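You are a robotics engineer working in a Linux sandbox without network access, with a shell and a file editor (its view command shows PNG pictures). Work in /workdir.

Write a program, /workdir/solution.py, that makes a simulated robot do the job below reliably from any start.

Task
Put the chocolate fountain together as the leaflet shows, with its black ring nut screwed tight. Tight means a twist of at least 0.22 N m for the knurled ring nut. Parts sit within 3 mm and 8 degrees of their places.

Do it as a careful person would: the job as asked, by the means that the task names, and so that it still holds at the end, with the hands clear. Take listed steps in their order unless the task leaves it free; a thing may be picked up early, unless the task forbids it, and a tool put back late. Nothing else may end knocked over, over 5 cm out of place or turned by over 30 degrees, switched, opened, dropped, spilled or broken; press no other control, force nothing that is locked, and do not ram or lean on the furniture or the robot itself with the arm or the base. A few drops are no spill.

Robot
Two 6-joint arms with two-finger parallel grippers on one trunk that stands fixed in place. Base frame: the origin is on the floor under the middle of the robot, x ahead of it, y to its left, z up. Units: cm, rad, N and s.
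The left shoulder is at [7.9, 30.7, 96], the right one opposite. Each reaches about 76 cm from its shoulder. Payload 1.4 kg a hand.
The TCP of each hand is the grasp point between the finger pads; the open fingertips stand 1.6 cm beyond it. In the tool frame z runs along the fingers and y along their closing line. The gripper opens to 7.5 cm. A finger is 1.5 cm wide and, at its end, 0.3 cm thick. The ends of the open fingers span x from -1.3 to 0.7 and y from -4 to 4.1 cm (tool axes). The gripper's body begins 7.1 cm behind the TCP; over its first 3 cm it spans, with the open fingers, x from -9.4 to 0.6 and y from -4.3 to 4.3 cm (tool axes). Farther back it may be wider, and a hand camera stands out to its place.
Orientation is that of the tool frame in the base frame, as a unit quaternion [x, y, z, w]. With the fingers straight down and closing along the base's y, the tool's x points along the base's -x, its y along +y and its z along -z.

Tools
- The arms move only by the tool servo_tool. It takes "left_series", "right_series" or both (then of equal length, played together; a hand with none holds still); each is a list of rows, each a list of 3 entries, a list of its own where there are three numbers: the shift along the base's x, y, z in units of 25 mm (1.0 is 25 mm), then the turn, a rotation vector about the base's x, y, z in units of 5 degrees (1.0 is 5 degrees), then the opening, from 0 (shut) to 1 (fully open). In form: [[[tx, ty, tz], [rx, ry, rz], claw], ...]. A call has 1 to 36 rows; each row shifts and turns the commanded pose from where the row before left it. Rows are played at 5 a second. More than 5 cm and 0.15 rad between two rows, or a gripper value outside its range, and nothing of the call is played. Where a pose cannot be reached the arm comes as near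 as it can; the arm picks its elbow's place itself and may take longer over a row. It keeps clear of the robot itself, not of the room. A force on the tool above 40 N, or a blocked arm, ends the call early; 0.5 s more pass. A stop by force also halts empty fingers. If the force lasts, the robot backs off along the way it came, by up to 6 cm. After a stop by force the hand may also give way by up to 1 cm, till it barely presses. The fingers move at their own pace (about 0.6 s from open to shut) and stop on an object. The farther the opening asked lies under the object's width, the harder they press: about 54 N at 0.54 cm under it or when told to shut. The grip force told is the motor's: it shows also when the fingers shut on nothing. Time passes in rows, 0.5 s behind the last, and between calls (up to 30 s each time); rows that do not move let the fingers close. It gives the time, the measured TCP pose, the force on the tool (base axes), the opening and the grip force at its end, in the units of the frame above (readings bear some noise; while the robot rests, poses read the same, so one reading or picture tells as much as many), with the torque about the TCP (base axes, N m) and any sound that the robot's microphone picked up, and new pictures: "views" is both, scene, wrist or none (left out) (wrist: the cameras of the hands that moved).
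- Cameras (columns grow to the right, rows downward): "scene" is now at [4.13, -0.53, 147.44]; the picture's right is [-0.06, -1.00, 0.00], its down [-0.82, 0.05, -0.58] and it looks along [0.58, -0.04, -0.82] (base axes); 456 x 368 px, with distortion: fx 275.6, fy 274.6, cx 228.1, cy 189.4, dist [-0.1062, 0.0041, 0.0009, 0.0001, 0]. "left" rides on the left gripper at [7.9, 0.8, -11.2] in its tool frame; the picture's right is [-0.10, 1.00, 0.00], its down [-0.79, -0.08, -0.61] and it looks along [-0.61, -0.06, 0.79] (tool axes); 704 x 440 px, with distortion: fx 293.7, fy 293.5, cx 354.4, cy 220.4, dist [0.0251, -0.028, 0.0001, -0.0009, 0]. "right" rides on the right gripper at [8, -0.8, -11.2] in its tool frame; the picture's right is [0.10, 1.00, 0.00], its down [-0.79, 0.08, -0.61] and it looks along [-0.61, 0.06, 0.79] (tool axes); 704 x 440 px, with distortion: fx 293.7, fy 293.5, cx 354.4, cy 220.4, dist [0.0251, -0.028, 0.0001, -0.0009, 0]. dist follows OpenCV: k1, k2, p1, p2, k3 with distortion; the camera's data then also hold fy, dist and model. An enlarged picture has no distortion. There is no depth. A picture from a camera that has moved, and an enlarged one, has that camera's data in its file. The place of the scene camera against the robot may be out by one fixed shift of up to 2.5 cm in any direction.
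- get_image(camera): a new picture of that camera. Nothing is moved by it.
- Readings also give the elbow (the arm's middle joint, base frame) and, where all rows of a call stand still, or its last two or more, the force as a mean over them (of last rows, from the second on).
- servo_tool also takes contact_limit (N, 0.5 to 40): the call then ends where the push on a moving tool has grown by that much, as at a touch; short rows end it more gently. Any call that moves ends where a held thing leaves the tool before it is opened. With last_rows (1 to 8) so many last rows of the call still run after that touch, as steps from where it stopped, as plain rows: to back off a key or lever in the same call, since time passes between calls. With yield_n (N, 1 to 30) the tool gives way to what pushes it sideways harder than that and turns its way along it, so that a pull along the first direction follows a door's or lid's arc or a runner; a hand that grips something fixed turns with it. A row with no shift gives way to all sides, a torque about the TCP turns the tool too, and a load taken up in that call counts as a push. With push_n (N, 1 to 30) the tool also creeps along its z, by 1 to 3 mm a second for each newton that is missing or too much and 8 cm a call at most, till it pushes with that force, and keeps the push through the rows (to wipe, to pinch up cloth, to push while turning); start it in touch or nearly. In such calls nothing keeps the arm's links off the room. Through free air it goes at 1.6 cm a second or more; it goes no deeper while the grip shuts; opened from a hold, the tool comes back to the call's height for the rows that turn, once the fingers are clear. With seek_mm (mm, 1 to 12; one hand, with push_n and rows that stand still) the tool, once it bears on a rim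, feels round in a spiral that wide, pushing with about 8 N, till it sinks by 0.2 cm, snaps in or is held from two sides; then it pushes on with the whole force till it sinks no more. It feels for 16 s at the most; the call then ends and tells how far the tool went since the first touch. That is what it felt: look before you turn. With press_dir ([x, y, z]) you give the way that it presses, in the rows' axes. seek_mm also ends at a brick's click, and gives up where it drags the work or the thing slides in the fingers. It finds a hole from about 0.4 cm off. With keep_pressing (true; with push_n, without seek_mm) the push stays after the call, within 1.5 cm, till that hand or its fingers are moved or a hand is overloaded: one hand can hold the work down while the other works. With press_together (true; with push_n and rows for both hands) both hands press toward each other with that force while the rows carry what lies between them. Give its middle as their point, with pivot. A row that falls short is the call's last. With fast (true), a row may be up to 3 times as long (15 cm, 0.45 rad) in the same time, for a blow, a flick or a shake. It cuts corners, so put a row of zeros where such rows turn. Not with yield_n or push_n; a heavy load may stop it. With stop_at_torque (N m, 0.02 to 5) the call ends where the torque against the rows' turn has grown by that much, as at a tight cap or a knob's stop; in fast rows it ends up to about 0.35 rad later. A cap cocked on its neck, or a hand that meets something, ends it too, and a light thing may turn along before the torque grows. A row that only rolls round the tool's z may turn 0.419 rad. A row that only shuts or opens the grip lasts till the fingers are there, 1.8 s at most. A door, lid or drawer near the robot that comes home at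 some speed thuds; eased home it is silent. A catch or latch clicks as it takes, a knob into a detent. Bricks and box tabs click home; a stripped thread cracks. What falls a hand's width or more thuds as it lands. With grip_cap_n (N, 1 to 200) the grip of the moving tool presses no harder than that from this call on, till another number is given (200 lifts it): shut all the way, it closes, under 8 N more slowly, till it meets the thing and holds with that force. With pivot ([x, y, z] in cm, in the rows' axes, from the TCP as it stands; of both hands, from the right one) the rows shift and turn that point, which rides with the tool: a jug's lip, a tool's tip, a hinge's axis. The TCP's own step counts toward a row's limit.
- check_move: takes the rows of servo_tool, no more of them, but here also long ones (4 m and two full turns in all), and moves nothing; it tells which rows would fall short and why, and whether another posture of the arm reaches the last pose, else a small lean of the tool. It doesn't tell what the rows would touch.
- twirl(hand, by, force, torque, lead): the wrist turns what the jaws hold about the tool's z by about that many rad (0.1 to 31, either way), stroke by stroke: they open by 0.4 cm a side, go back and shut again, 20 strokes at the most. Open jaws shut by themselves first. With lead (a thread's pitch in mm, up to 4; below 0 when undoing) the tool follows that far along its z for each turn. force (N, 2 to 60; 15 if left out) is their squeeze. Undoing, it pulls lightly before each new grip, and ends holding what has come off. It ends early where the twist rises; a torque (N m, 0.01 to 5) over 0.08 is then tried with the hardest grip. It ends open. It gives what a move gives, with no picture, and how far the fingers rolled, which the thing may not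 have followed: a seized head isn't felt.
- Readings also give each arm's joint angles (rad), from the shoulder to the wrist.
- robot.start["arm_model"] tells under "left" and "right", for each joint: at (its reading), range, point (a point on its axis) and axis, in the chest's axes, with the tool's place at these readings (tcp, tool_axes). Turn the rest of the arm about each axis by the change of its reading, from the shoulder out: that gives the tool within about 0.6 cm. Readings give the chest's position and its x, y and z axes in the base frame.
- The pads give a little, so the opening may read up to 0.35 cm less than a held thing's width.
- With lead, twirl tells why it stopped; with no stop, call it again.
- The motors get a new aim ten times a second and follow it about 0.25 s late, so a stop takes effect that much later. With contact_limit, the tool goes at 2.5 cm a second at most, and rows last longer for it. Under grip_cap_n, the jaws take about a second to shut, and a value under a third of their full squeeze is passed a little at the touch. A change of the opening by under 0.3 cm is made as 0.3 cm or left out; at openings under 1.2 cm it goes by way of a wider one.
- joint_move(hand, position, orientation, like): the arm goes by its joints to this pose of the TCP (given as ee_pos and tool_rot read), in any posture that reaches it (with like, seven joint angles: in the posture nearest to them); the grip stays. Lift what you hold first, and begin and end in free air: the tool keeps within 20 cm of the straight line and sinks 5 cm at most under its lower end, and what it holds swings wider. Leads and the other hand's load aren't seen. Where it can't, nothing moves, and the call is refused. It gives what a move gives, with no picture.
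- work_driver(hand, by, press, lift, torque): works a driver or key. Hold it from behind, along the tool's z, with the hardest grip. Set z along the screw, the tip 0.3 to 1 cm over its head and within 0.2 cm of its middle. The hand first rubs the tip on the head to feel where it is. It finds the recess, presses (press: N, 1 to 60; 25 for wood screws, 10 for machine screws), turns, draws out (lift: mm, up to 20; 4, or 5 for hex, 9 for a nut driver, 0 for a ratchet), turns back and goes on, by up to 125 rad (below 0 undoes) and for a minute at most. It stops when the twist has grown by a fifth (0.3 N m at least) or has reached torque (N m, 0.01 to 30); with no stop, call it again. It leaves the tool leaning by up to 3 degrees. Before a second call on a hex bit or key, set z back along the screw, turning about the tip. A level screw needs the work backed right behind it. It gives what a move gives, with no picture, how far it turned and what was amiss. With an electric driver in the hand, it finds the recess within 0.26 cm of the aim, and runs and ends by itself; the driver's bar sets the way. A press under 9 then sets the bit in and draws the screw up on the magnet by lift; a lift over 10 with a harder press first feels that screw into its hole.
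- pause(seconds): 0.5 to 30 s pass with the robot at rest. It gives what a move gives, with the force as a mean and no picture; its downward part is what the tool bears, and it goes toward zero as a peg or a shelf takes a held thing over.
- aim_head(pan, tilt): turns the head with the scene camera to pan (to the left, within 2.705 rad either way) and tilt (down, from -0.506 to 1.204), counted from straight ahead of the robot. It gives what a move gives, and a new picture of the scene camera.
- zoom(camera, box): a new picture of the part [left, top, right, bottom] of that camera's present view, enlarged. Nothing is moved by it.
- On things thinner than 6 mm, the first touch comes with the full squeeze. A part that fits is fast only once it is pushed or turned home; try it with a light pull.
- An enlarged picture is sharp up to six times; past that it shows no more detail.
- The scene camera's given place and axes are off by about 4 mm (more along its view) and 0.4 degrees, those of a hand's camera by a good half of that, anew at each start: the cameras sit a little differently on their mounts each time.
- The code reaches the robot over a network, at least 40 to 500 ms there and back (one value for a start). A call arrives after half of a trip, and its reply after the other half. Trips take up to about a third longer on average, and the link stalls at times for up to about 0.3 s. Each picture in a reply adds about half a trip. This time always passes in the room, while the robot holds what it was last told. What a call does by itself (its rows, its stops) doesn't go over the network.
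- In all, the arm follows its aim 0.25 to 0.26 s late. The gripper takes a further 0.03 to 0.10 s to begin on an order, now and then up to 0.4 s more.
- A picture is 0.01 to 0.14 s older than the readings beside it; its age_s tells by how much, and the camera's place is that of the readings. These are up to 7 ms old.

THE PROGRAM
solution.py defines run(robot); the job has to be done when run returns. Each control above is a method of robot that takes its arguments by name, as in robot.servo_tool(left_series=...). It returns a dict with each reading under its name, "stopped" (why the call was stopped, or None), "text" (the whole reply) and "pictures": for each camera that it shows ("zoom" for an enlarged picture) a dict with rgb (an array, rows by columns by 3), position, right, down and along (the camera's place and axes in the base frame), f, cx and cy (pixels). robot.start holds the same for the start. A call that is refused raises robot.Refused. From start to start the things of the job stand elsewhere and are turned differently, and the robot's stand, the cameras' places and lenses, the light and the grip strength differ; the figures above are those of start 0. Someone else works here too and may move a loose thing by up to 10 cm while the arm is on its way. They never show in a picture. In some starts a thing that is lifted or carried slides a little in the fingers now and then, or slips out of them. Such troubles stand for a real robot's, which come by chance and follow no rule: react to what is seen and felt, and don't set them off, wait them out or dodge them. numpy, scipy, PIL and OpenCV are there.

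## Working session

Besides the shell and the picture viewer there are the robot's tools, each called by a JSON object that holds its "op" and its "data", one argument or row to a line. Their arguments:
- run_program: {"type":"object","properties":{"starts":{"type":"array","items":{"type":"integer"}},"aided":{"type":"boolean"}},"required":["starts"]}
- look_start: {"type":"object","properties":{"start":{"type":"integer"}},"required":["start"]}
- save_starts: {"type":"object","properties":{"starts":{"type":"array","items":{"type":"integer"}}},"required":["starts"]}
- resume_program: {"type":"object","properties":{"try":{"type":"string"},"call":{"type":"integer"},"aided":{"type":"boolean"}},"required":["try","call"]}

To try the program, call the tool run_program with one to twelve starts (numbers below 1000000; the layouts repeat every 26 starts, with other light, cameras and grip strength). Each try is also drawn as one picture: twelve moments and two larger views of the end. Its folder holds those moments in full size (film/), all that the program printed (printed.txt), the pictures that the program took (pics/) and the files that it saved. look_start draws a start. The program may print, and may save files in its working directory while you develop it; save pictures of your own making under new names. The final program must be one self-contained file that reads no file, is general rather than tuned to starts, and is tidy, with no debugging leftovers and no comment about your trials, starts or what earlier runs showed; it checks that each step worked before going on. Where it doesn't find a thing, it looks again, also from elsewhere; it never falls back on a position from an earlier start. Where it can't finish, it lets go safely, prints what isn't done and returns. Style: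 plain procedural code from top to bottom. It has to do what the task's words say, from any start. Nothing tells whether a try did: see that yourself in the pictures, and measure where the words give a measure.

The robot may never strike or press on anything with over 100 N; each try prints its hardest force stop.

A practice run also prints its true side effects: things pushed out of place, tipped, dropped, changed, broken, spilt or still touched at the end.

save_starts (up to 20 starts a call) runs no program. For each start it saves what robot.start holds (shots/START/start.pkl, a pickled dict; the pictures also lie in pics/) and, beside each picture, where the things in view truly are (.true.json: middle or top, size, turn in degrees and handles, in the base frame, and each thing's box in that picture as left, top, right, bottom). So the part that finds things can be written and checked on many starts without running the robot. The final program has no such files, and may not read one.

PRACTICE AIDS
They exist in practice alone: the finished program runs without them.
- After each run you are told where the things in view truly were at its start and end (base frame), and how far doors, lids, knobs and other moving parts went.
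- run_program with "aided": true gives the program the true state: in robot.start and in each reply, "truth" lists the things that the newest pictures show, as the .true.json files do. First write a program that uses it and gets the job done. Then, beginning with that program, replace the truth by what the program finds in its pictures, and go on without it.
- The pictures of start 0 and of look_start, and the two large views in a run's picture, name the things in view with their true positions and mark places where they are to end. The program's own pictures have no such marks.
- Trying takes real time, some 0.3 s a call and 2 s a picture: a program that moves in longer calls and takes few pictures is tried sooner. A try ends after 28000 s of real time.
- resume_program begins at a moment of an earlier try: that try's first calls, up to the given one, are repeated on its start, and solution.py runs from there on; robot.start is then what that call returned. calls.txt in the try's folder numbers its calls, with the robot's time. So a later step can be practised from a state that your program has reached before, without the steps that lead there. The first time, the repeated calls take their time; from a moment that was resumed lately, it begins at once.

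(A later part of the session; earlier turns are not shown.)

```bash
cd /workdir && cat src/e_motion.py src/f_find.py
```

```text
# ---------------------------------------------------------------- moving

def distance_map(name):
    """Distance to a part's surface over its half cross-section, in cells of 1 mm from 6 cm under it."""
    free = np.ones((290, 160), np.uint8)
    cv2.fillPoly(free, [np.int32(np.round(10 * (PROFILE[name][:, :2] + (0, 6))))], 0)
    if name == "auger":
        free[80:190, :14] = 0
    if name == "base":
        free[70:100, :84] = 0
    return cv2.distanceTransform(free, cv2.DIST_L2, 5) / 10


DISTANCE = {name: distance_map(name) for name in PROFILE}


def surroundings(job, *left_out):
    return {name: pose_of(job, name) for name in job.anchor if name not in left_out and job.parent[name] not in HANDS}


def clearance(points, obstacles):
    """The least distance of the points from the parts, counted up to 6 cm."""
    least = 6.0
    for name, pose in obstacles.items():
        local = inward(pose, points)
        rows = np.clip(10 * local[:, 2] + 60.5, 0, 289).astype(int)
        columns = np.minimum(10 * np.hypot(local[:, 0], local[:, 1]) + 0.5, 159).astype(int)
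        least = min(least, DISTANCE[name][rows, columns].min())
    return least


def body_clearance(job, points):
    """The least distance of the points from the platform that the arms stand on."""
    return np.maximum(points[:, 0] - 17, points[:, 2] - job.table - 18).min()


def play(job, hand, aims, still=2, start=None, **options):
    """Run the tool through these poses, given as they are read, and let it rest. Tells whether nothing stopped it."""
    rows, last = [], start or job.read[hand]
    for aim in aims:
        shift, rotation = aim[0] - last[0], turn_vector(aim[1] @ last[1].T)
        rows.append([list(shift / 2.5), list(np.degrees(rotation) / 5), job.claw[hand]])
        last = aim
    rows += [[[0, 0, 0], [0, 0, 0], job.claw[hand]]] * still
    for first in range(0, len(rows), 36):
        take_readings(job, job.robot.servo_tool(**{hand + "_series": rows[first:first + 36]}, views="none", **options))
        note_move(job, hand, last, len(rows))  #dbg
        if job.reply["stopped"] and not options:
            raise Trouble(f"the {hand} arm was stopped: {job.reply['stopped']}")
        if "out of reach" in job.reply["text"]:
            raise Trouble(f"the {hand} arm fell short")
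        if job.reply["stopped"]:
            return False
    return True


def between(hand, a, b, pace=1.0):
    """Joint angles from a to b in steps that one row can take."""
    tools = [arm_chain(hand, a + share * (b - a))[1] for share in np.linspace(0, 1, 7)]
    steps = np.array([twist_to(*pair) for pair in zip(tools, tools[1:])])
    rows = 6 * max(np.linalg.norm(steps[:, :3], axis=1).max() / 3.2, np.linalg.norm(steps[:, 3:], axis=1).max() / 0.11)
    return list(np.linspace(a, b, int(np.ceil(rows / pace + 1e-6)) + 1)[1:])


def glide(job, hand, tool, start=None, pace=0.4, **options):
    """Move the tool straight to a true pose; with a start, by the step from there, wherever the tool stands."""
    start = start or pose_of(job, hand)
    twist = twist_to(start, tool)
    count = int(np.ceil(max(np.linalg.norm(twist[:3]) / 3.2, np.linalg.norm(twist[3:]) / 0.11) / pace + 1e-6))
    path = [read_joints(job, hand, nudge(start, twist * i / count)) for i in range(count + 1)]
    if min(slack for _, slack in path[1:]) < 0.01:
        raise Trouble(f"the {hand} arm cannot reach there")
    aims = [arm_chain(hand, q)[1] for q, _ in path]
    return play(job, hand, aims[1:], start=aims[0], **options)


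def settle(job, hand, tool, within=0.12):
    """Move to a true pose and take out what the soft joints leave over."""
    for again in range(3):
        error = twist_to(pose_of(job, hand), tool)
        if again and np.linalg.norm(error[:3]) > 1.6:
            raise Trouble(f"something is in the way of the {hand} hand")
        if np.linalg.norm(error[:3]) < within and np.linalg.norm(error[3:]) < within / 8:
            return
        glide(job, hand, tool)


def within_reach(job, hand, tools):
    """The first of these poses that the tool can take."""
    for tool in tools:
        if read_joints(job, hand, tool)[1] > 0.04:
            return tool
    raise Trouble(f"the {hand} arm cannot reach there")


def set_claw(job, hand, width):
    job.claw[hand] = float(np.clip(width / 7.5, 0, 1))
    play(job, hand, [], 4)


def way_out(job, hand, tool, height):
    """Joint angles that lift the tool to a height and draw it back from the leaflet behind the base."""
    inwards = unit((shoulder(hand) - tool[0]) * (1, 1, 0))
    rise = max(height - tool[0][2], 0)
    while rise > 0 and read_joints(job, hand, shifted(tool, rise * UP))[1] < 0.05:
        rise -= 1
    path = [shifted(tool, max(rise, 0) * share * UP) for share in (0.5, 1)]
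    limit = pose_of(job, "base")[0][0] + 12
    for back in range(0, 30):
        via = shifted(tool, max(height - tool[0][2], 0) * UP + back * inwards)
        if via[0][0] < limit and read_joints(job, hand, via)[1] > 0.05:
            path.append(via)
            break
    return [read_joints(job, hand, pose)[0] for pose in path]


def travel(job, hand, tool):
    """Take the tool to a true pose on the lowest way that keeps it and its load clear of everything."""
    goal, slack = read_joints(job, hand, tool)
    if slack < 0.01:
        raise Trouble(f"the {hand} arm cannot reach there")
    load, error, obstacles = held_by(job, hand), job.x[SLOT[hand]], surroundings(job)
    points = np.concatenate([hand_points(job.width[hand])] + ([outline(load, local_pose(job, load))] if load else []))

    def room(q):
        world = outward(shifted(arm_chain(hand, q + error[:6])[1], error[6:]), points)
        return min(clearance(world, obstacles), world[:, 2].min() - job.table - 2, body_clearance(job, world))

    start = pose_of(job, hand)
    ends, routes = (room(job.joints[hand]), room(goal)), []
    for height in min(start[0][2], tool[0][2]) + np.arange(0, 40, 4):
        stops = [job.joints[hand]] + way_out(job, hand, start, height) + way_out(job, hand, tool, height)[::-1] + [goal]
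        legs = [(a, b) for a, b in zip(stops, stops[1:]) if np.abs(a - b).max() > 1e-4]
        path = [q for a, b in legs for q in between(hand, a, b, 0.8 if load else 1)]
        tools = [arm_chain(hand, q)[1] for q in path or [goal]]
        wanted = [min(4, *(have + 0.4 * np.linalg.norm(aim[0] - end[0]) for have, end in
                           zip(ends, (job.read[hand], tools[-1])))) for aim in tools]
        short = max(want - room(q) for want, q in zip(wanted, path or [goal]))
        routes.append((short, tools))
        if short < 0.5:
            break
    short, tools = min(routes, key=lambda route: route[0])
    note(job, "travel", hand, "height %.0f short %.1f ends %.1f %.1f" % (height, short, *ends))  #dbg
    if short > 2.5:
        raise Trouble(f"no free way for the {hand} arm")
    play(job, hand, tools)


def park_pose(hand):
    return np.array([16.0, 58.0 * SIDE[hand], 105.0]), tool_axes(1.2 * SIDE[hand], 0.35)


def park(job, hand):
    """Take a hand out of the scene camera's view, but keep a load over the table, where it came from."""
    if held_by(job, hand):
        travel(job, hand, within_reach(job, hand, [shifted(job.taken, rise * UP) for rise in (8, 5, 3)]))
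    elif np.linalg.norm(pose_of(job, hand)[0] - park_pose(hand)[0]) > 8:
        travel(job, hand, park_pose(hand))


def unfold(job):
    """From the start, swing both arms out of the scene camera's view."""
    for hand in HANDS:
        path = between(hand, job.joints[hand], arm_joints(hand, park_pose(hand))[0])
        play(job, hand, [arm_chain(hand, q)[1] for q in path])


# ---------------------------------------------------------------- searching the table

# The tilt of each part's axis when it lies on its side.
LYING = {"auger": 1.57, "column": 1.61, "large tier": 2.38, "medium tier": 2.21, "small tier": 2.0, "crown": 1.33}


def leans(tilt, count):
    return [turn(tilt * way) for way in ring(np.arange(count) * 2 * np.pi / count)]


def stances(name, effort):
    """Ways a part may rest, the more the greater the effort: upright, propped on the edge of a board, fallen over."""
    tall = HEIGHT[name] > 8
    propped = [] if tall else leans(0.18, 6) + leans(0.36, 12) if effort else leans(0.27, 6) * (name != "basin")
    fallen = leans(np.pi, 1) + leans(LYING.get(name, 2.9), 48 if tall else 18) if effort > 1 else []
    return [np.eye(3)] + propped + fallen


def spots_near(middle, radius):
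    """A grid of places within reach of an arm."""
    spots = [middle + (x, y, 0) for x in ladder(radius, 6) for y in ladder(radius, 6) if np.hypot(x, y) < radius + 3]
    return np.array([spot for spot in spots
                     if spot[0] > 17 and min(np.hypot(*(spot - shoulder(hand))[:2]) for hand in HANDS) < 80])


def survey(job, camera, spots):
    """Enlarged views that together show what stands on these spots."""
    lens, eye, views = job.lens[camera], eye_of(job, camera), []
    low, high = project(lens, spots - (7, 0, 0), eye), project(lens, spots + (4, 0, 16), eye)
    full = np.array(lens["mask"].shape[::-1])
    pixels = np.clip(np.concatenate([low, high, low + 20, low - 20]), 0, full)
    size, first, last = full / (3 if camera == "scene" else 1.6), pixels.min(0), pixels.max(0)
    counts = np.ceil(np.maximum(last - first - size, 0) / (0.62 * size)).astype(int) + 1
    for x in np.linspace(first[0], last[0] - size[0], counts[0]):
        for y in np.linspace(first[1], last[1] - size[1], counts[1]):
            views.append(enlarge(job, camera, np.clip((x, y), 0, full - size), size))
    return views


def best_view(views, point):
    return min(views, key=lambda view: np.abs(project(view, point) / view["mask"].shape[::-1] - 0.5).max())


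def resting(name, rotation, spot):
    """The pose of a part that has this rotation, its middle over the spot and its lowest point level with it."""
    place = -HEIGHT[name] / 2 * rotation[:, 2]
    return spot + place - outline(name, (place, rotation))[:, 2].min() * UP, rotation


def at_level(name, pose, eye, level):
    """The pose moved along the line of sight till the part's lowest point lies at the level."""
    sight = on_axis(pose, HEIGHT[name] / 2) - eye
    return shifted(pose, sight * (level - outline(name, pose)[:, 2].min()) / sight[2])


def vague(name, pose):
    lean = 0.015 if HEIGHT[name] > 8 and stands(pose) else 0.18 if name == "nut" else 0.07
    return doubt(0.5, 0.6, lean, 1.2 if name in PATTERNED else 0.003, HEIGHT[name] / 2)


def leave_loose(job, name, pose):
    put(job, name, None, pose, vague(name, pose))


def overlaps(job, name, pose, eye):
    """Whether a part at this pose would stand where another is. One that was fumbled may lie on the fountain."""
    sight = unit(on_axis(pose, HEIGHT[name] / 2) - eye)
    core = on_axis(pose, HEIGHT[name] / 2) + np.linspace(-2, 2, 5)[:, None] * sight
    return any(np.hypot(*inward(where, core)[:, :2].T).min() < 0.8 * max(RADIUS[name], RADIUS[other])
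               and -2 < inward(where, core[2])[2] < HEIGHT[other] + 2
               for other, where in surroundings(job, name, *assembly(job) * (name == job.fumbled)).items())


def nut_is_black(view, pose):
    """Whether the picture is dark where a nut at this pose would be, as it is not on the leaflet's drawings."""
    pixels = project(view, outward(pose, (RADIUS["nut"] - 0.3) * ring(np.arange(24) * np.pi / 12) + 0.8 * UP))
    columns, rows = np.clip(pixels.astype(int), 0, np.array(view["mask"].shape[::-1]) - 1).T
    return np.median(view["image"][rows, columns]) < 168


def candidates(name, views, spots, effort):
    """The likeliest poses of a part that rests near the spots, best first, each with its score."""
    hits, guesses = [], [resting(name, rotation, 0 * UP) for rotation in stances(name, effort)]
    for spot in spots:
        for guess in (shifted(guess, spot) for guess in guesses):
            view = best_view(views, on_axis(guess, HEIGHT[name] / 2))
            score, pose = slide(name, guess, view, {}, 3.6, 2 if RADIUS[name] < 4.5 and effort < 2 else 3)
            hits.append((score, at_level(name, pose, view["pose"][0], spot[2])))
    picked = []
    for _, pose in sorted(hits, key=lambda hit: -hit[0])[:2000]:
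        if len(picked) < (5, 20, 30)[effort] and all(np.linalg.norm(pose[0] - other[0]) > 2.5 or
                                                     pose[1][:, 2] @ other[1][:, 2] < 0.7 for other in picked):
            picked.append(pose)
    hits = []
    for pose in picked:
        view = best_view(views, on_axis(pose, HEIGHT[name] / 2))
        match = locate(name, pose, view, {}, vague(name, pose))
        if name != "nut" or nut_is_black(view, match["pose"]):
            hits.append((min(match["score"], (3 if stands(match["pose"]) else 1.3) * match["worst"]), match["pose"]))
    return sorted((hit for hit in hits if hit[0] > 0.25), key=lambda hit: -hit[0])


def confirm(job, camera, name, pose):
    """See from near whether a loose part is at about this pose. If not, it is forgotten."""
    leave_loose(job, name, pose)
    if not look(job, camera, [name], least=0.36):
        forget(job, name)


def search(job, camera, spots):
    """Look for the missing parts near the spots, the surest first. One that was fumbled may lie any way up."""
    views = survey(job, camera, spots)
    for efforts in ((0, 2), (1,)):
        hits = [(score - 0.06 * sum(np.linalg.norm(pose[0] - place) < 2 for place in job.failed_at), name, pose)
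                for name in SEAT if name not in job.anchor for effort in efforts if effort < 2 or name == job.fumbled
                for score, pose in candidates(name, views, spots, effort)]
        note(job, "hits", *["%s %.2f (%.0f,%.0f t%.0f)" % (n[:5], s, *p[0][:2], np.degrees(angle(p[1][:, 2], UP))) for s, n, p in hits if s > 0.3][:12])  #dbg
        for _, name, pose in sorted(hits, key=lambda hit: -hit[0]):
            if name not in job.anchor and not overlaps(job, name, pose, views[0]["pose"][0]):
                confirm(job, camera, name, pose)


def base_in_sight(job):
    return bool({"base", "basin"} & set(look(job, "scene", assembly(job), least=0.36)))


def search_base(job, spots):
    """Look for the base near the spots, or for the basin once that covers it."""
    mark, rise = ("basin", SEAT["basin"][0]) if "basin" in assembly(job) else ("base", 0)
    last = job.anchor.get("base")
    for _, pose in candidates(mark, survey(job, "scene", spots), spots + rise * UP, 0):
        note(job, "base hit %.2f" % _, np.round(pose[0], 1))  #dbg
        leave_loose(job, "base", raised(pose, -rise))
        if base_in_sight(job):
            job.table = job.table or pose_of(job, "base")[0][2]
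            return True
        leave_loose(job, "base", last or pose)
    return False


def aim_head(job, pan, tilt):
    take_readings(job, job.robot.aim_head(pan=pan, tilt=tilt))
    job.lens["scene"] = make_view(job.reply["pictures"]["scene"])
    doubt_world(job, 0.4)


def glances(job, hands=()):
    """Yield the scene camera as the head stands and turned a few other ways, then the hands' cameras over the table."""
    yield "scene"
    pan, tilt = job.robot.start["head pan, tilt"]
    for left, down in ((0.3, 0), (-0.3, 0), (0, -0.25), (0, 0)):
        aim_head(job, pan + left, tilt + down)
        yield "scene"
    for hand in hands:
        for bearing in np.array([0.4, -0.3]) * SIDE[hand]:
            place = np.r_[(shoulder(hand) + 36 * ring(bearing))[:2], job.table + 30]
            tools = [(place, tool_axes(bearing - 0.3 * SIDE[hand], lean)) for lean in (0.2, 0.4, 0.6)]
            travel(job, hand, within_reach(job, hand, tools))
            yield hand
        park(job, hand)


def basin_fell_on_base(job):
    loose = "basin" in job.anchor and job.parent["basin"] is None
    return loose and np.hypot(*(pose_of(job, "basin")[0] - pose_of(job, "base")[0])[:2]) < 14


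def find_base(job):
    """See that the base is where it was, else search for it."""
    if job.table:
        loosen(job, "base", 0.2, 0.02, 0.001)
        if base_in_sight(job) or basin_fell_on_base(job):
            return
    middle = np.array([shoulder("left")[0] + 40, 0, job.table or shoulder("left")[2] - 22])
    spots = np.concatenate([spots_near(middle + level * UP, 42) for level in ([0] if job.table else ladder(12, 4))])
    if not any(search_base(job, spots) for _ in glances(job)):
        raise Trouble("the base is not to be seen")
    if "basin" not in assembly(job):
        job.spots += list(pose_of(job, "base")[0] + 5 * ring(np.arange(6) * np.pi / 3))


def find_parts(job, wanted):
    """See that the loose parts are where they were, else search the table for them."""
    last = {name: pose_of(job, name) for name in SEAT if name in job.anchor and job.parent[name] is None}
    for name, pose in last.items():
        if name != job.fumbled:
            confirm(job, "scene", name, pose)
            continue
        # It may have dropped into its seat.
        put(job, name, "base", (SEAT[name][0] * UP, np.eye(3)), doubt(0.05, 0.5, 0.02, 1.2 * (name in PATTERNED)))
        if not look(job, "scene", [name], least=0.42):
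            forget(job, name)
    spots = spots_near(np.array([shoulder("left")[0] + 40, 0, job.table + 0.5]), 70)
    if job.fumbled:
        spots = np.r_[spots, on_axis(pose_of(job, "base"), 6.8) + 4.5 * ring(np.arange(6) * np.pi / 3)]
    for camera in glances(job, sorted(job.calibrated)):
        if SEAT.keys() - job.anchor.keys():
            search(job, camera, spots)
        if all(name in job.anchor or name != wanted and name in last for name in SEAT):
            break
    job.fumbled = None
    for hand in HANDS:
        park(job, hand)
    for name in last.keys() - job.anchor.keys() - {wanted}:
        leave_loose(job, name, last[name])
    if wanted not in job.anchor:
        raise Trouble(f"the {wanted} is not to be seen")
```

```bash
cd /workdir && cat src/g_plan.py && sed -n 1,250p src/h_steps.py
```

```text
# ---------------------------------------------------------------- choosing a grip

# Height of the fingertips on the part, its width there, and the least, best and greatest tilt of the fingers.
GRIP = {"basin": (2.25, 0.3, (0.2, 0.35, 0.9)), "nut": (0.4, 5.7, (-0.45, 0.1, 0.85)),
        "auger": (13.6, 1.0, (0.3, 0.8, 1.5)), "column": (10.0, 3.5, (0.6, 1.0, 1.5)),
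        "large tier": (2.45, 4.35, (0.5, 0.9, 1.1)), "medium tier": (2.45, 4.35, (0.4, 0.8, 1.1)),
        "small tier": (2.45, 4.35, (0.3, 0.8, 1.1)), "crown": (1.9, 5.5, (0.2, 0.7, 1.1))}
ROCKS = ("basin", "crown")  # held by a slanting wall; the pads set the other parts square between them
# Height of each part on the base: in its seat, and where it first meets what it goes onto.
SEAT = {"basin": (6.2, 8.6), "nut": (6.59, 8.6), "auger": (6.2, 8.6), "column": (6.2, 21.9), "large tier": (10.4, 21.5),
        "medium tier": (13.6, 21.5), "small tier": (16.8, 21.5), "crown": (21.0, 22.4)}


def grip_pose(name, tilt, side):
    """The tool's pose in the frame of the part. The side is that of the basin's wall, or an end of the column."""
    wall, end = (side, 0) if name == "basin" else (0, side)
    axes = turn([-0.075 * wall, 0, 0]) @ tool_axes(0, tilt)
    tips = max(abs(np.cos(tilt)) + 0.8 * max(np.sin(tilt), 0), 0.8)
    height = 1.4 - tips if name == "crown" and abs(tilt) > 2 else GRIP[name][0] + tips + {0: 0, 1: 3, -1: -8.7}[end]
    return np.array([0, 8.7 * wall, height]) - axes @ PAD, axes


def opening(name):
    return min(GRIP[name][1] + 2.6, 7.5)


def backed(tool, distance):
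    return shifted(tool, -distance * tool[1][:, 2])


def entry(name):
    return SEAT[name][1] - SEAT[name][0]


def seat_pose(job, name):
    if "tier" in name or name == "crown":
        return raised(pose_of(job, "column"), SEAT[name][0] - SEAT["column"][0])
    return raised(pose_of(job, "base"), SEAT[name][0])


def tool_for(pose, grip, heading):
    """The pose of a tool that points to the heading and, with this grip, has its part at the pose."""
    return compose(nudge(facing(pose, heading), np.r_[0, 0, 0, 0, 0, -heading_of(grip[1])]), grip)


def merit(job, hand, name, grip, pose, heading, rise, obstacles):
    """How well the hand can work on a part at the pose and up to rise above it: 2 at best, under 0 if it cannot."""
    tool = tool_for(pose, grip, heading)
    q, slack = read_joints(job, hand, tool)
    if slack > 0.06:
        slack = min(slack, *(read_joints(job, hand, other)[1] for other in (backed(tool, 4), shifted(tool, rise * UP))))
    if slack < 0.06:
        return slack - 1.06
    shape = hand_points(opening(name))
    points = np.concatenate([outward(tool, shape), outward(backed(tool, 4), shape)])
    lowest = min(outline(name, pose)[:, 2].min(), job.table + 1.5)
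    room = min(clearance(points + 0.6 * UP * (inward(tool, points)[:, 2:] > -1), obstacles),
               body_clearance(job, points), 5 * (points[:, 2].min() - lowest) + 0.4,
               0.56 * (outward(tool, shape[shape[:, 2] < -5])[:, 2].min() - job.table) - 0.35)
    if room < 0.6:
        return room / 10 - 0.1
    return max(min(slack / 0.35, 1) + min(room / 2, 1) - 0.15 * q[4] ** 2 - 0.05 * q[5] ** 2, 0.01)


def best_heading(job, hand, name, grip, pose, rise, obstacles):
    away = pose[0] - shoulder(hand)
    return max((merit(job, hand, name, grip, pose, heading, rise, obstacles), heading)
               for heading in np.arctan2(away[1], away[0]) + ladder(1.8, 0.2))


def grips_at(job, name, pose, rise, any_tilt=False):
    """Merit and heading of each grip (hand, tilt, side) that can work on a part at the pose and up to rise above it."""
    obstacles, found, (least, _, most) = surroundings(job, name), {}, GRIP[name][2]
    fingers, itself = hand_points(opening(name) - 0.8), {name: (0 * UP, np.eye(3))}
    sides = (1, -1) if name == "basin" else (0, 1, -1) if name == "column" and not stands(pose) else (0,)
    for tilt in ladder(3.0, 0.135):
        for side in sides:
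            grip = grip_pose(name, tilt, side)
            if least <= tilt <= most or any_tilt and clearance(outward(grip, fingers), itself) > 0.3:
                for hand in HANDS:
                    found[hand, tilt, side] = best_heading(job, hand, name, grip, pose, rise, obstacles)
    return {grip: result for grip, result in found.items() if result[0] > 0}


def shared_grips(name, here, there):
    """The grips that serve at both places, each with its worth."""
    return [(min(here[grip][0], there[grip][0]) + 0.2 * (here[grip][0] + there[grip][0])
             - 0.6 * min(abs(grip[1] - GRIP[name][2][1]), 1.5) - 0.2 * abs(grip[2]), grip) for grip in here if grip in there]


def rests(job, name, spots, may_lie):
    """Poses in which the part has room on the spots, each with a cost, the cheapest first."""
    obstacles, found, ways = surroundings(job, name), [], [(0, np.eye(3))]
    if may_lie:
        ways = [(2 * (name == "auger"), np.eye(3))] + [(1, way) for way in leans(LYING[name], 8)]
    for cost, pose in ((cost, resting(name, way, spot)) for spot in spots for cost, way in ways):
        room = min(clearance(outline(name, raised(pose, lift)), obstacles) for lift in (0, 3, 6, 9))
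        if room > 2:
            found.append((cost - room / 20, pose))
    return sorted(found, key=lambda rest: rest[0])


def plan_way(job, name):
    """Hand, grip and heading to take a part with, and where to set it down for another grip if one will not do."""
    pose = pose_of(job, name)
    here, stops = grips_at(job, name, pose, 3, True), None
    goals = [(9, None, grips_at(job, name, seat_pose(job, name), entry(name) + 2))]
    for _ in range(3):
        plans = [(min(worth, onward), grip, stop) for onward, stop, there in goals
                 for worth, grip in shared_grips(name, here, there)]
        if plans:
            _, (hand, tilt, side), stop = max(plans, key=lambda plan: plan[0])
            return hand, grip_pose(name, tilt, side), here[hand, tilt, side][1], stop
        if not here:
            break
        if stops is None:
            under = np.r_[on_axis(pose, HEIGHT[name] / 2)[:2], outline(name, pose)[:, 2].min()]
            spots = job.spots if stands(pose) else job.spots + [under]
            places = rests(job, name, spots, name == "auger" or name in LYING and not stands(pose))
            stops = [(cost, stop, grips_at(job, name, stop, 3, True)) for cost, stop in places]
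        earlier = []
        for cost, stop, grips in stops:
            worths = [min(worth, onward) for onward, _, there in goals for worth, _ in shared_grips(name, grips, there)]
            if worths:
                earlier.append((max(worths) - cost, stop, grips))
        goals = earlier
    raise Trouble(f"no hand can bring the {name} to its seat")


# ---------------------------------------------------------------- taking a part

MARKS = ("base", "basin", "large tier", "medium tier", "small tier", "column")


def calibrate(job, hand):
    """Look at the base and the parts round it, to learn the errors of the arm."""
    job.cov[SLOT[hand], SLOT[hand]] += np.diag(ARM_ERROR ** 2)
    base = pose_of(job, "base")[0]
    away = unit((base - shoulder(hand)) * (1, 1, 0))
    marks = [name for name in MARKS if name in job.anchor]
    if "basin" in assembly(job):
        marks.remove("base")
    heading = np.arctan2(away[1], away[0])
    tools = [(base - short * away + 24 * UP, tool_axes(heading, 0.1 + short / 60)) for short in range(14, 44, 4)]
    for tool in [tool for tool in tools if read_joints(job, hand, tool)[1] > 0.25][:3:2]:
        travel(job, hand, tool)
        if look(job, hand, marks, least=0.4) or look(job, hand, marks[:1]):
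            job.calibrated.add(hand)
            break
    park(job, hand)
    find_base(job)
    if np.linalg.norm(pose_of(job, "base")[0] - base) > 1 or hand not in job.calibrated:
        job.calibrated.discard(hand)
        raise Trouble(f"the {hand} camera did not find the base where it was")


def review(job, wanted):
    """With the arms out of the way, see where everything is, and make sure that the arms' errors are known."""
    for hand in HANDS:
        park(job, hand)
    find_base(job)
    if not any(held_by(job, hand) for hand in HANDS):
        find_parts(job, wanted)
        for hand in HANDS:
            if hand not in job.calibrated:
                calibrate(job, hand)


def holds(job, hand, name):
    return job.claw[hand] == 0 and job.width[hand] > max(0.4 * GRIP[name][1], GRIP[name][1] - 1.6)


def grip_doubt(name, pose, slide, sideways, pitch):
    """Covariance of a held part's nudge, where it slides on the pads and pitches about the line between them."""
    back, roll = pose[1].T, 0.045 if name in ROCKS else 0.008
    lever = np.block([[back, back @ np.cross(np.eye(3), pose[0] - PAD).T], [0 * back, back]])
    return lever @ np.diag(np.square([slide, sideways, slide, roll, pitch, roll])) @ lever.T + doubt(0, 0, 0, 0.04)


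def loosen_grip(job, name, slid):
    job.cov[SLOT[name], SLOT[name]] += slid ** 2 * grip_doubt(name, local_pose(job, name), 0.8, 0.15, 0.22)


def see_load(job, hand, name):
    """See how the held part lies in the fingers, in which it may have slid. Faint matches are tried last."""
    known = job.cov[SLOT[name], SLOT[name]].copy()
    for camera, slid, least in ((hand, 0.1, 0.42), (hand, 0.5, 0.42), (hand, 0.1, 0.3), (hand, 0.5, 0.26),
                                ("scene", 0.4, 0.45), (hand, 1.3, 0.28)):
        job.cov[SLOT[name], SLOT[name]] = known
        loosen_grip(job, name, slid)
        if holds(job, hand, name) and look(job, camera, [name], least=least):
            return
    raise Trouble(f"the {name} is not in the fingers as it should be")


def see_part(job, hand, name):
    """See a part that is to be taken, which may have been pushed a little."""
    for moved, least in ((0.3, 0.37), (0.9, 0.28)):
        loosen(job, job.parent[name] or name, moved, moved ** 2 / 2, moved ** 2 / 40)
        if look(job, hand, [name], least=least):
            return
    raise Trouble(f"the {hand} camera does not find the {name}")


def reach_for(job, hand, name, grip, heading):
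    """Bring the open fingers round a part, looking at it on the way."""
    job.claw[hand] = opening(name) / 7.5
    if HEIGHT[name] > 10 and stands(pose_of(job, name)):
        top = on_axis(pose_of(job, name), HEIGHT[name] + 3)
        travel(job, hand, within_reach(job, hand, [(top - back * ring(heading), tool_axes(heading, 0.3 + back / 40))
                                                   for back in (12, 15, 18, 21, 24)]))
        see_part(job, hand, name)
    tool = tool_for(pose_of(job, name), grip, heading)
    travel(job, hand, within_reach(job, hand, [backed(tool, distance) for distance in (10, 7, 4)]))
    for distance, within in ((3, 0.25), (0, 0.12)):
        see_part(job, hand, name)
        settle(job, hand, backed(tool_for(pose_of(job, name), grip, heading), distance), within)


def lift_clear(job, hand, name):
    """Draw the held part up off the fountain, if it is on it."""
    seat = seat_pose(job, name)
    place = inward(seat, pose_of(job, name)[0])
    if np.hypot(*place[:2]) < 3 and place[2] < entry(name) + 1:
        tools = [shifted(pose_of(job, hand), (entry(name) + gap - place[2]) * seat[1][:, 2]) for gap in (1.8, 1.2, 0.6)]
        glide(job, hand, within_reach(job, hand, tools), pace=0.25)


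def take(job, hand, name, grip, heading):
    """Grip a part and lift it."""
    note(job, "TAKE", name, hand, "tilt %.2f heading %.2f" % (angle(grip[1][:, 2], -UP), heading), np.round(pose_of(job, name)[0], 1))  #dbg
    reach_for(job, hand, name, grip, heading)
    pose = pose_of(job, name)
    set_claw(job, hand, 0)
    note(job, "grip", job.width[hand], job.reply[hand + "_gripper_force"])  #dbg
    if not holds(job, hand, name):
        raise Trouble(f"the fingers missed the {name}")
    if job.parent[name] is None and name != "auger" and angle(pose[1][:, 2], UP) < 0.05:
        job.spots.append(pose[0])
    job.taken = pose_of(job, hand)
    held = compose(invert(job.taken), pose)
    if name not in ROCKS:
        square = swing(held[1][:, 2], held[1][:, 2] * (1, 0, 1))
        held = PAD + square @ (held[0] - PAD), square @ held[1]
    put(job, name, hand, held, grip_doubt(name, held, 0.18, 0.2, 0.04))
    glide(job, hand, shifted(job.taken, 3 * way_up(pose)))
    lift_clear(job, hand, name)
    see_load(job, hand, name)
    note_grip(job, name, grip)  #dbg


# ---------------------------------------------------------------- setting it down

def carry(job, hand, name, goal, rise):
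    """Bring the held part upright over a goal, some way more than rise above it."""
    grip = invert(local_pose(job, name))
    worth, heading = best_heading(job, hand, name, grip, goal, rise + 2, surroundings(job))
    note(job, "carry merit %.2f heading %.2f" % (worth, heading))  #dbg
    if worth < -0.07:
        raise Trouble(f"the {name} cannot be set down as it is held")
    travel(job, hand, within_reach(job, hand, [tool_for(raised(goal, rise + gap), grip, heading) for gap in (4, 3, 2)]))


def see_seat(job, hand, name):
    """See how the held part stands to the fountain."""
    stack = assembly(job)
    for moved in (0.05, 0.7):
        loosen(job, "base", moved, moved / 5, 0.001)
        found = look(job, "scene", stack + [name]) + look(job, hand, [name] + stack, [name, stack[0]])
        if set(found) & set(stack):
            note(job, "off", np.round(inward(seat_pose(job, name), pose_of(job, name)[0]), 2))  #dbg
            return
    raise Trouble("the fountain is not where it was")


def height_over(job, name, goal):
    return (pose_of(job, name)[0] - goal[0]) @ way_up(goal)


def descend(job, hand, name, goal, floor, free):
    """Lower the held part toward a goal, steering it while it is higher than free.

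    It stops at the height floor, or where it stays behind the command. Gives by how much it does.
    """
    lags = []
    while (height := height_over(job, name, goal)) > floor:
        tool = pose_of(job, hand)
        if height > free:
            centred = tool_for(raised(goal, height), invert(local_pose(job, name)), heading_of(tool[1]))
            tool = nudge(tool, 0.6 * twist_to(tool, centred))
        step = 0.8 if 3.6 < height < entry(name) - 1.5 else 0.4
        glide(job, hand, shifted(tool, -step * way_up(goal)))
        lags.append(step - height + height_over(job, name, goal))
        note_step(job, hand, name, goal)  #dbg
        pressed = np.cumsum(lags[:-4:-1]).max()
        if pressed > (0.6 if len(lags) > 3 else 1.0) or sum(lags) > 3:
            return pressed
    return 0.0


def swivel(job, hand, pose, grip, first, last, step=0.135, shift=0.0, **options):
    """Swing the hand round a part's axis from one heading to another, while that axis moves by the shift."""
    shares = np.linspace(0, 1, int(np.ceil(abs(last - first) / step + 1e-6)) + 1)
    tools = [tool_for(shifted(pose, share * shift), grip, first + share * (last - first)) for share in shares]
    aims = [reading(job, hand, tool) for tool in tools]
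    return play(job, hand, aims[1:], start=aims[0], **options)


def swing_range(job, hand, name, grip, pose, heading, span):
    """The headings, counter-clockwise end first, between which the hand can swing round a part."""
    obstacles, ends = surroundings(job, name), []
    for way in (0.1, -0.1):
        end = heading
        while abs(end - heading) < span - 0.05 and merit(job, hand, name, grip, pose, end + way, 1, obstacles) > 0.5:
            end += way
        ends.append(end)
    return ends


def meet_pin(job, hand, goal):
    """Turn the pressing auger to and fro till it sinks onto its six-sided pin."""
    height, heading = height_over(job, "auger", goal), heading_of(pose_of(job, hand)[1])
    pose, grip, now = raised(goal, height), invert(local_pose(job, "auger")), heading
    for end in swing_range(job, hand, "auger", grip, pose, heading, 0.7):
        while abs(end - now) > 0.05 and height_over(job, "auger", goal) > height - 0.3:
            swivel(job, hand, pose, grip, now, now := now + 0.1 * np.sign(end - now), 0.06)
            note_step(job, hand, "auger", goal, "w")  #dbg


def wiggle(job, hand):
    """Circle the pressing hand ever wider, so that a caught edge slips free."""
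    spiral = np.linspace(0.15, 0.5, 18)[:, None] * ring(np.arange(18) * np.pi / 4)
    play(job, hand, [shifted(job.read[hand], shift) for shift in spiral] + [job.read[hand]])


def press_home(job, hand, name, goal, free, enough):
    """Lower the held part till it bears, and work it down while it is higher than enough. Tells whether it is down."""
    for _ in range(12):
        pressed = descend(job, hand, name, goal, -1.5, free)
        height = height_over(job, name, goal)
        if name == "auger" and enough < height < 1.75:
            meet_pin(job, hand, goal)
        elif name != "nut" and height > enough:
            wiggle(job, hand)
            note_step(job, hand, name, goal, "wiggle")  #dbg
        # Take the push off, but leave what the joints' friction needs if the part is on its way again.
        sunk = height - height_over(job, name, goal)
        glide(job, hand, shifted(pose_of(job, hand), max(pressed - sunk - 0.5 * (sunk > 0.25), 0) * way_up(goal)))
        if name == "nut" and height > enough:
            still_pushing = play(job, hand, [], 3, push_n=7, seek_mm=4, press_dir=list(-goal[1][:, 2]))
            note_step(job, hand, name, goal, "seek")  #dbg
            level = pose_of(job, name)[0] + 1.5 * still_pushing * UP, goal[1]
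            glide(job, hand, tool_for(level, invert(local_pose(job, name)), heading_of(pose_of(job, hand)[1])))
        sank = height_over(job, name, goal) < height - 0.25
        note(job, "pressed %.2f at %.2f" % (pressed, height), "sank" if sank else "", job.reply.get(hand + "_mean force"))  #dbg
        if not sank:
            break
    return height_over(job, name, goal) < enough


def insert(job, hand, name):
    """Put the held part onto the fountain; the nut as far as its thread."""
    carry(job, hand, name, seat_pose(job, name), entry(name))
    grip = invert(local_pose(job, name))  #dbg
    see_load(job, hand, name)
    note_grip(job, name, grip)  #dbg
    for part in {"auger", "column"} & set(assembly(job)):
        loosen(job, part, 0.01, 0.01, 0.008)
    free = {"auger": 2.1, "column": 2.6}.get(name, entry(name) + 0.1)
    enough = {"nut": 1.35, "column": 2.7}.get(name, 0.7)  # the column slides into the neck by itself
    for _ in range(4):
        see_seat(job, hand, name)
        seat = seat_pose(job, name)
        hover = raised(seat, min(height_over(job, name, seat), entry(name) + 2.5))
        settle(job, hand, tool_for(hover, invert(local_pose(job, name)), heading_of(pose_of(job, hand)[1])), 0.3)
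        descend(job, hand, name, seat, entry(name) + 1.2, free)
        see_seat(job, hand, name)
```

```bash
cd /workdir && sed -n 250,500p src/h_steps.py; cat src/z_dev.py build.py ed.py
```

```text
        see_seat(job, hand, name)
        if press_home(job, hand, name, seat_pose(job, name), free, enough):
            return
        lift_clear(job, hand, name)
        loosen_grip(job, name, 0.4)
        see_load(job, hand, name)
    raise Trouble(f"the {name} does not go down to its seat")


def back_off(job, hand):
    tool = pose_of(job, hand)
    tools = [backed(tool, distance) for distance in (5, 4, 3)] + [shifted(tool, 3 * UP)]
    glide(job, hand, within_reach(job, hand, tools))


def release(job, hand, name):
    """Leave the held part on the fountain."""
    pose = compose(invert(pose_of(job, "base")), pose_of(job, name))
    fall = max(pose[0][2] - SEAT[name][0], 0) * (name == "column")
    set_claw(job, hand, opening(name))
    settled = (pose[0][2] - 0.8 * fall) * UP, swing(pose[1][:, 2], UP) @ pose[1]
    put(job, name, "base", settled, doubt(0.04, 0.3 + 0.3 * fall, 0.015, 0.05))
    back_off(job, hand)


def in_seat(job, name):
    """Whether a part sits upright in its seat; the nut, on its thread."""
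    off = twist_to(facing(seat_pose(job, name), 0), facing(pose_of(job, name), 0))
    note(job, "SEATED" if job.parent[name] == "base" else "loose", name, np.round(off[:3], 2), "%.1f deg" % np.degrees(np.hypot(*off[3:5])))  #dbg
    return (job.parent[name] == "base" and off[2] < {"nut": 1.3, "column": 0.5}.get(name, 0.3)
            and np.hypot(*off[:2]) < 0.25 and np.hypot(*off[3:5]) < 0.12)


def set_aside(job, hand, name, poses):
    """Set the held part down in the first of these poses that the hand can serve."""
    grip, obstacles = invert(local_pose(job, name)), surroundings(job)
    goal = next((pose for pose in poses if best_heading(job, hand, name, grip, pose, 2, obstacles)[0] > -0.07), None)
    if goal is None:
        raise Trouble(f"no room to set the {name} down")
    note(job, "ASIDE", np.round(goal[0], 1), np.round(goal[1][:, 2], 2))  #dbg
    carry(job, hand, name, goal, 0)
    press_home(job, hand, name, goal, 1.0, np.inf)
    pose = pose_of(job, name)
    set_claw(job, hand, opening(name))
    leave_loose(job, name, pose)
    job.fumbled = None if stands(goal) else name
    back_off(job, hand)


def fetch(job, name):
    """Take a part with a grip that can seat it, by way of the table if need be. Gives the hand."""
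    for _ in range(4):
        if job.parent[name] in HANDS:
            return job.parent[name]
        hand, grip, heading, stop = plan_way(job, name)
        take(job, hand, name, grip, heading)
        if stop:
            set_aside(job, hand, name, [stop])
            review(job, name)
    raise Trouble(f"the {name} does not stay as it is set down")


def mount(job, name):
    """Put a part on the fountain, and see from near and from afar that it sits in its seat."""
    found = []
    if not in_seat(job, name):
        hand = fetch(job, name)
        insert(job, hand, name)
        release(job, hand, name)
        loosen(job, "base", 0.15, 0.02, 0.001)
        found = look(job, hand, assembly(job), [name])
        park(job, hand)
    loosen(job, name, 0.01, 0.1, 0.005)
    if name not in found + look(job, "scene", assembly(job)[::-1], [name, "basin"]):
        leave_loose(job, name, pose_of(job, name))
        raise Trouble(f"the {name} is not to be seen in its seat")
    if not in_seat(job, name):
        raise Trouble(f"the {name} is not in its seat")
    if name != "nut":
        pose = local_pose(job, name)
        put(job, name, "base", (np.r_[pose[0][:2], SEAT[name][0]], pose[1]), doubt(0.04, 0.04, 0.008, 0.05))


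# ---------------------------------------------------------------- the ring nut

STIFF = 0.18  # N m beyond the joints' friction, at which a stroke stops
TIGHT = 0.40  # N m as read: the 0.22 that is asked, the joints' friction and a margin


def see_nut(job, hand):
    """See the nut on its thread between the open fingers. Gives its pose."""
    put(job, "nut", "base", (local_pose(job, "nut")[0][2] * UP, np.eye(3)), doubt(0.03, 0.1, 0.015, 0.5))
    for moved in (0.1, 0.5):
        loosen(job, "base", moved, 0.02, 0.001)
        if "nut" in look(job, hand, ["nut", "base"], ["nut"]):
            return raised(pose_of(job, "base"), local_pose(job, "nut")[0][2])
    raise Trouble("the nut is not to be seen on its thread")


def grip_nut(job, hand, grip, heading, wander=0.0):
    """Let the nut go, swing the hand to the heading and grip again.

    The arm's errors make its circle wander, which would drag the base. Gives the shift that mends the stroke back.
    """
    set_claw(job, hand, opening("nut"))
    pose, start = see_nut(job, hand), heading_of(pose_of(job, hand)[1])
    centred = reading(job, hand, tool_for(pose, grip, start))[0]
    swivel(job, hand, pose, grip, start, heading, shift=-wander)
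    pose = see_nut(job, hand)
    settle(job, hand, tool_for(pose, grip, heading), 0.15)
    set_claw(job, hand, 0)
    return (centred - reading(job, hand, tool_for(pose, grip, start))[0]) * (1, 1, 0)


def turn_nut(job, hand, grip, first, last, push, step, shift):
    """Turn the gripped nut under a light push. Tells whether the whole stroke was made."""
    pose = raised(pose_of(job, "base"), local_pose(job, "nut")[0][2])
    glide(job, hand, shifted(pose_of(job, hand), -push * UP), still=0)
    whole = swivel(job, hand, pose, grip, first, last, step, shift, stop_at_torque=STIFF if last < first else 1.0)
    rep(job, hand, "turn z %.2f lean %.1f" % (local_pose(job, "nut")[0][2] - SEAT["nut"][0], np.degrees(angle(local_pose(job, "nut")[1][:, 2], UP))))  #dbg
    if whole:
        glide(job, hand, shifted(pose_of(job, hand), push * UP), still=0)
    return whole


def tighten(job, hand, grip, heading):
    """Turn the gripped nut on in small steps till the twist reads tight, pushing ever harder so that the base stays."""
    pose, push, twists = raised(pose_of(job, "base"), SEAT["nut"][0]), 0.0, [0.0]
    while len(twists) < 16 and sum(twist > TIGHT for twist in twists) < 2:
        more = 0.7 if not push else 0.12 * (0.2 < twists[-1] < TIGHT)
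        glide(job, hand, shifted(pose_of(job, hand), -more * UP), still=0)
        swivel(job, hand, pose, grip, heading, heading := heading - (0.005 if twists[-1] > TIGHT else 0.02))
        twists.append(job.reply[hand + "_torque"][2])
        push += more
    note(job, "TWISTS", twists, "push %.1f" % push, job.reply[hand + "_mean force"])  #dbg
    glide(job, hand, shifted(pose_of(job, hand), push * UP))
    return sum(twist > TIGHT for twist in twists) > 1


def screw_nut(job, name):
    """Turn the nut down its thread, stroke by stroke, till it bears the full twist in its seat."""
    grips = grips_at(job, name, pose_of(job, name), 3)
    if not grips:
        raise Trouble("no hand can turn the nut")
    hand, tilt, side = max(shared_grips(name, grips, grips))[1]
    grip, heading = grip_pose(name, tilt, side), grips[hand, tilt, side][1]
    reach_for(job, hand, name, grip, heading)
    first, last = swing_range(job, hand, name, grip, pose_of(job, name), heading, 1.4)
    note(job, "SCREW", hand, "tilt %.2f range %.2f %.2f" % (angle(grip[1][:, 2], -UP), first, last))  #dbg
    swivel(job, hand, pose_of(job, name), grip, heading, last)
    middle, stops, wander = (first + last) / 2 + 0.15, 0, 0.0
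    for _ in range(int(120 / max(first - last, 1))):
        wander = grip_nut(job, hand, grip, first, wander)
        height = height_over(job, name, seat_pose(job, name))
        note(job, "shift", np.round(wander[:2], 2))  #dbg
        if turn_nut(job, hand, grip, first, last, 0.3, 0.135 if height > 0.12 else 0.05, wander):
            continue
        stops, wander = stops + 1, 0.0
        if height > 0.25 and stops % 2 == 0:
            # Stiff while it is still high: it is cocked, so undo it and begin anew.
            for _ in range(int(42 * max(1 - height, 0) / (first - last)) + 1):
                turn_nut(job, hand, grip, last, first, 0.0, 0.135, grip_nut(job, hand, grip, last))
        elif height <= 0.25:
            grip_nut(job, hand, grip, middle)
            if height_over(job, name, seat_pose(job, name)) < 0.15 and tighten(job, hand, grip, middle):
                set_claw(job, hand, opening(name))
                return back_off(job, hand)
        if stops > 5:
            break
    raise Trouble("the nut does not come tight")


# ---------------------------------------------------------------- the whole job

def free_hand(job, hand, name, keep):
    """After trouble, get a hand clear. A part that it still holds stays in it, or with keep false is set down."""
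    if held_by(job, hand) and holds(job, hand, name):
        try:
            lift_clear(job, hand, name)
        except Trouble:
            return release(job, hand, name)
        if not keep:
            set_aside(job, hand, name, [pose for _, pose in rests(job, name, job.spots, name in LYING)])
    elif np.linalg.norm(pose_of(job, hand)[0] - park_pose(hand)[0]) > 8:
        if held_by(job, hand):
            leave_loose(job, name, (np.r_[pose_of(job, name)[0][:2], job.table], np.eye(3)))
        job.calibrated.discard(hand)
        set_claw(job, hand, opening(name))
        if clearance(outward(pose_of(job, hand), hand_points(job.width[hand])), surroundings(job)) < 2.5:
            back_off(job, hand)


def recover(job, name, keep):
    """Get the hands clear, and trust no longer where a loose part was thought to be."""
    if name in job.anchor and job.parent[name] is None:
        job.failed_at.append(pose_of(job, name)[0])
    for hand in HANDS:
        free_hand(job, hand, name, keep)
    if job.parent.get(name) is None:
        job.fumbled = name


def persist(job, step, name):
    """Do a step; where it goes wrong, look round and try again."""
    for attempt in range(8):
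        try:
            if attempt:
                recover(job, name, attempt % 2)
            review(job, name)
            return step(job, name)
        except (Trouble, job.robot.Refused) as trouble:
            print(f"{name}: {trouble}")
            note(job, "TROUBLE", traceback.format_exc()[-600:] if not isinstance(trouble, Trouble) else "")  #dbg
    raise Trouble(f"giving up on the {name}")


def inspect(job, name):
    """With the hands away, see that the finished fountain stands whole."""
    for part in assembly(job)[:-2]:
        loosen(job, part, 0.02, 0.2, 0.01)
    found = look(job, "scene", assembly(job), [name])
    note(job, "FINAL", *["%s %.2f" % (n[:5], height_over(job, n, seat_pose(job, n))) for n in SEAT])  #dbg
    for part in SEAT:
        if not in_seat(job, part) or part == name and name not in found:
            raise Trouble(f"the {part} is not to be seen in its seat")


def run(robot):
    job = new_job(robot)
    steps = [(f"put the {name} on", mount, name) for name in SEAT]
    steps.insert(2, ("screw the nut tight", screw_nut, "nut"))
    steps.append(("check the finished fountain", inspect, "crown"))
    try:
        unfold(job)
        while steps:
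            save(job, "%d" % len(steps))  #dbg
            persist(job, *steps[0][1:])
            steps.pop(0)
        print("The fountain is together and its nut is tight.")
    except (Trouble, robot.Refused) as trouble:
        print(f"Stopped, {trouble}. Not done: " + ", ".join(words for words, _, _ in steps))
        for hand in HANDS if job.table else ():
            try:
                free_hand(job, hand, steps[0][2], False)
                park(job, hand)
            except (Trouble, robot.Refused) as trouble:
                print(f"The {hand} hand is not clear: {trouble}")
    summary(job)  #dbg


import os, pickle, time, traceback
NAMES = {"fountain base": "base", "fountain basin": "basin", "knurled ring nut": "nut", "fountain auger": "auger", "fountain column": "column",
         "large fountain tier": "large tier", "medium fountain tier": "medium tier", "small fountain tier": "small tier", "fountain crown": "crown"}
DBG = dict(n=0, moves=False, truth={})


LOG = []


def log(*words, end="\n"):
    with open("log.txt", "a") as f:
        f.write(" ".join(str(w) for w in words) + end)


def note(job, *words):
    log("%5.0f" % job.reply["time_s"], *words)
    if words[0] in ("TROUBLE", "FINAL"):
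        print("%5.0f" % job.reply["time_s"], *words)


def note_step(job, hand, name, goal, tag=""):
    t = twist_to(facing(goal, 0), facing(pose_of(job, name), 0))
    note(job, "   step" + tag, np.round(t[:3], 2).tolist(), "%.1fdeg" % np.degrees(np.hypot(*t[3:5])), job.reply.get(hand + "_mean force"))


def summary(job):
    print("sim %.0f s, looks %d" % (job.reply["time_s"], DBG["n"]))


def note_move(job, hand, last, rows):
    DBG["calls"] = DBG.get("calls", 0) + 1
    if DBG["moves"] or job.reply["stopped"]:
        e = twist_to(last, job.read[hand])
        note(job, "   move", hand[0], rows, np.round(job.read[hand][0] - last[0], 2), np.round(np.degrees(e[3:]), 1), job.reply[hand + "_contact_force"], job.reply["stopped"] or "")
    for line in job.reply["text"].split("\n"):
        if not line.startswith(("time_s", "left_", "right_", "chest", "head", "left joints", "right joints")) and line.strip():
            note(job, "   TEXT", line[:200])


def note_grip(job, name, grip):
    real = invert(local_pose(job, name))
    real = compose(facing((np.zeros(3), np.eye(3)), heading_of(grip[1]) - heading_of(real[1])), real)
    note(job, "in hand", np.round(real[0] - grip[0], 2), np.round(np.degrees(turn_vector(real[1] @ grip[1].T)), 1))


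def note_match(job, camera, name, view, match, others, ok):
    if not match["count"]:
        return
    key = id(view)
    if DBG.get("key") is not view:
        DBG["n"] += 1
        DBG["key"] = view
        im = (255 * (view["rgb"] / 255) ** 0.8).astype(np.uint8)[..., ::-1].copy()
        im[view["mask"] > 0] = im[view["mask"] > 0] * 0.75 + np.array([50, 0, 0])
        DBG["im"] = im
        os.makedirs("dbg", exist_ok=True)
        pickle.dump(dict(camera=camera, pose=view["pose"], focal=view["focal"], centre=view["centre"], rgb=cv2.imencode(".png", view["rgb"])[1], mask=cv2.imencode(".png", view["mask"])[1],
                         parts={n: pose_of(job, n) for n in job.anchor}, parent=dict(job.parent), name=name, guess=job.was, others=others), open("dbg/%03d.pkl" % DBG["n"], "wb"))
        log("%5.0f" % job.reply["time_s"], "look %d %s:" % (DBG["n"], camera[0]), end="")
    else:
        log("          ", end="")
    for u in visible_edges(name, match["pose"], view, others, 8)[1]:
        cv2.circle(DBG["im"], (int(u[0] * 16), int(u[1] * 16)), 14, (0, 255, 0) if ok else (0, 0, 255), -1, cv2.LINE_AA, 4)
    os.makedirs("dbg", exist_ok=True)
    cv2.imwrite("dbg/%03d.jpg" % DBG["n"], DBG["im"])
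    t = twist_to(job.was, match["pose"])
    log(" %s s%.2f n%d odd%.1f d%.2f %.1fdeg %s" % (name[:5], match["score"], match["count"], job.odd, np.linalg.norm(t[:3]), np.degrees(np.linalg.norm(t[3:5])), "" if ok else "REJECTED"))


def check_found(job):
    T = {NAMES[t["name"]]: t for t in job.robot.get_image(camera="scene").get("truth", []) if t["name"] in NAMES}
    E = {n: on_axis(pose_of(job, n), HEIGHT[n] / 2) - T[n]["centre"] for n in T if n in job.anchor}
    if E:
        m = np.median(list(E.values()), 0)
        note(job, "FOUND off", np.round(m, 1), *["%s %.1f%s" % (n[:5], np.linalg.norm(e - m), "/t%.0f-%d" % (np.degrees(angle(pose_of(job, n)[1][:, 2], UP)), T[n]["tilt"]) if T[n]["tilt"] or angle(pose_of(job, n)[1][:, 2], UP) > .03 else "") for n, e in E.items()])


def save(job, tag):
    d = dict(vars(job))
    d.pop("robot")
    d["lens"] = {k: {a: b for a, b in v.items() if a not in ("image", "rgb")} for k, v in d["lens"].items()}
    pickle.dump(d, open("job_%s.pkl" % tag.replace(" ", ""), "wb"))
    note(job, "SAVED", tag)


def load(robot, path):
    job = SimpleNamespace(robot=robot, **pickle.load(open(path, "rb")))
    if "left_ee_pos" in robot.start:
        take_readings(job, robot.start)
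    job.fumbled = getattr(job, "fumbled", None)
    job.failed_at = getattr(job, "failed_at", [])
    job.spots = [s[0] if isinstance(s, tuple) else s for s in job.spots]
    job.seen_at = getattr(job, "seen_at", dict(job.joints))
    return job


def truths(job):
    out = {NAMES[t["name"]]: t for t in job.robot.get_image(camera="scene")["truth"] if t["name"] in NAMES}
    note(job, "TRUTH", *["%s %s t%s y%s" % (n[:5], t["centre"], t["tilt"], t["yaw"]) for n, t in out.items() if n == "base" or job.parent[n]])
    return out


def rep(job, hand, tag, name="nut"):
    note(job, tag, "h %.3f" % heading_of(pose_of(job, hand)[1]), np.round(inward(seat_pose(job, name), pose_of(job, name)[0]), 2), job.reply.get(hand + "_mean force", job.reply[hand + "_contact_force"]), job.reply[hand + "_torque"], job.width[hand])
"""build.py [dev|final] : joins src/*.py into solution.py"""
import sys,glob,re
def source(dev=True):
    s="".join(open(f).read() for f in sorted(glob.glob("/workdir/src/[a-y]_*.py")))
    if dev: return s+open("/workdir/src/z_dev.py").read()
    return "".join(l for l in s.splitlines(True) if "#dbg" not in l)
if __name__=="__main__":
    s=source(sys.argv[1]!="final")
    for a in sys.argv[2:]: s+="\n"+(open(a).read() if a.endswith(".py") else a)+"\n"
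    compile(s,"solution.py","exec"); open("/workdir/solution.py","w").write(s)
def sub(f,a,b):
    s=open(f).read(); assert s.count(a)==1,(f,a,s.count(a)); open(f,"w").write(s.replace(a,b))
def swap(f,first,nxt,new):
    s=open(f).read(); a=s.index(first); b=s.index(nxt,a+1) if nxt else len(s); open(f,"w").write(s[:a]+new+s[b:])
A="src/a_head.py"; B="src/b_arm.py"; V="src/c_vision.py"; D="src/d_state.py"; M="src/e_motion.py"; F="src/f_find.py"; G="src/g_plan.py"; H="src/h_steps.py"; Z="src/z_dev.py"
```

```bash
cd /workdir && ls runs/043_start113 | head -30; grep -n "74[4-8]\.[0-9]" runs/043_start113/calls.txt | cut -c1-400 | head -20; cat runs/043_start113/printed.txt | head -30
```

```text
calls.txt
dbg
film
film.png
job_1.pkl
job_10.pkl
job_2.pkl
job_3.pkl
job_4.pkl
job_5.pkl
job_6.pkl
job_7.pkl
job_8.pkl
job_9.pkl
log.txt
pics
printed.txt
solution.py
502:502 744.9 s servo_tool
503:503 746.0 s servo_tool
504:504 746.9 s servo_tool
large tier: the left arm was stopped: stopped in row 2 (left hand): the force on the tool passed its limit at 40 N (the readings are from after the stop); the commanded pose is now the measured one
  747 TROUBLE 
medium tier: the left camera does not find the medium tier
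  829 TROUBLE 
 1079 FINAL basin -0.01 nut 0.02 auger 0.02 colum 0.03 large -0.07 mediu 0.01 small -0.01 crown -0.01
The fountain is together and its nut is tight.
sim 1079 s, looks 202
```

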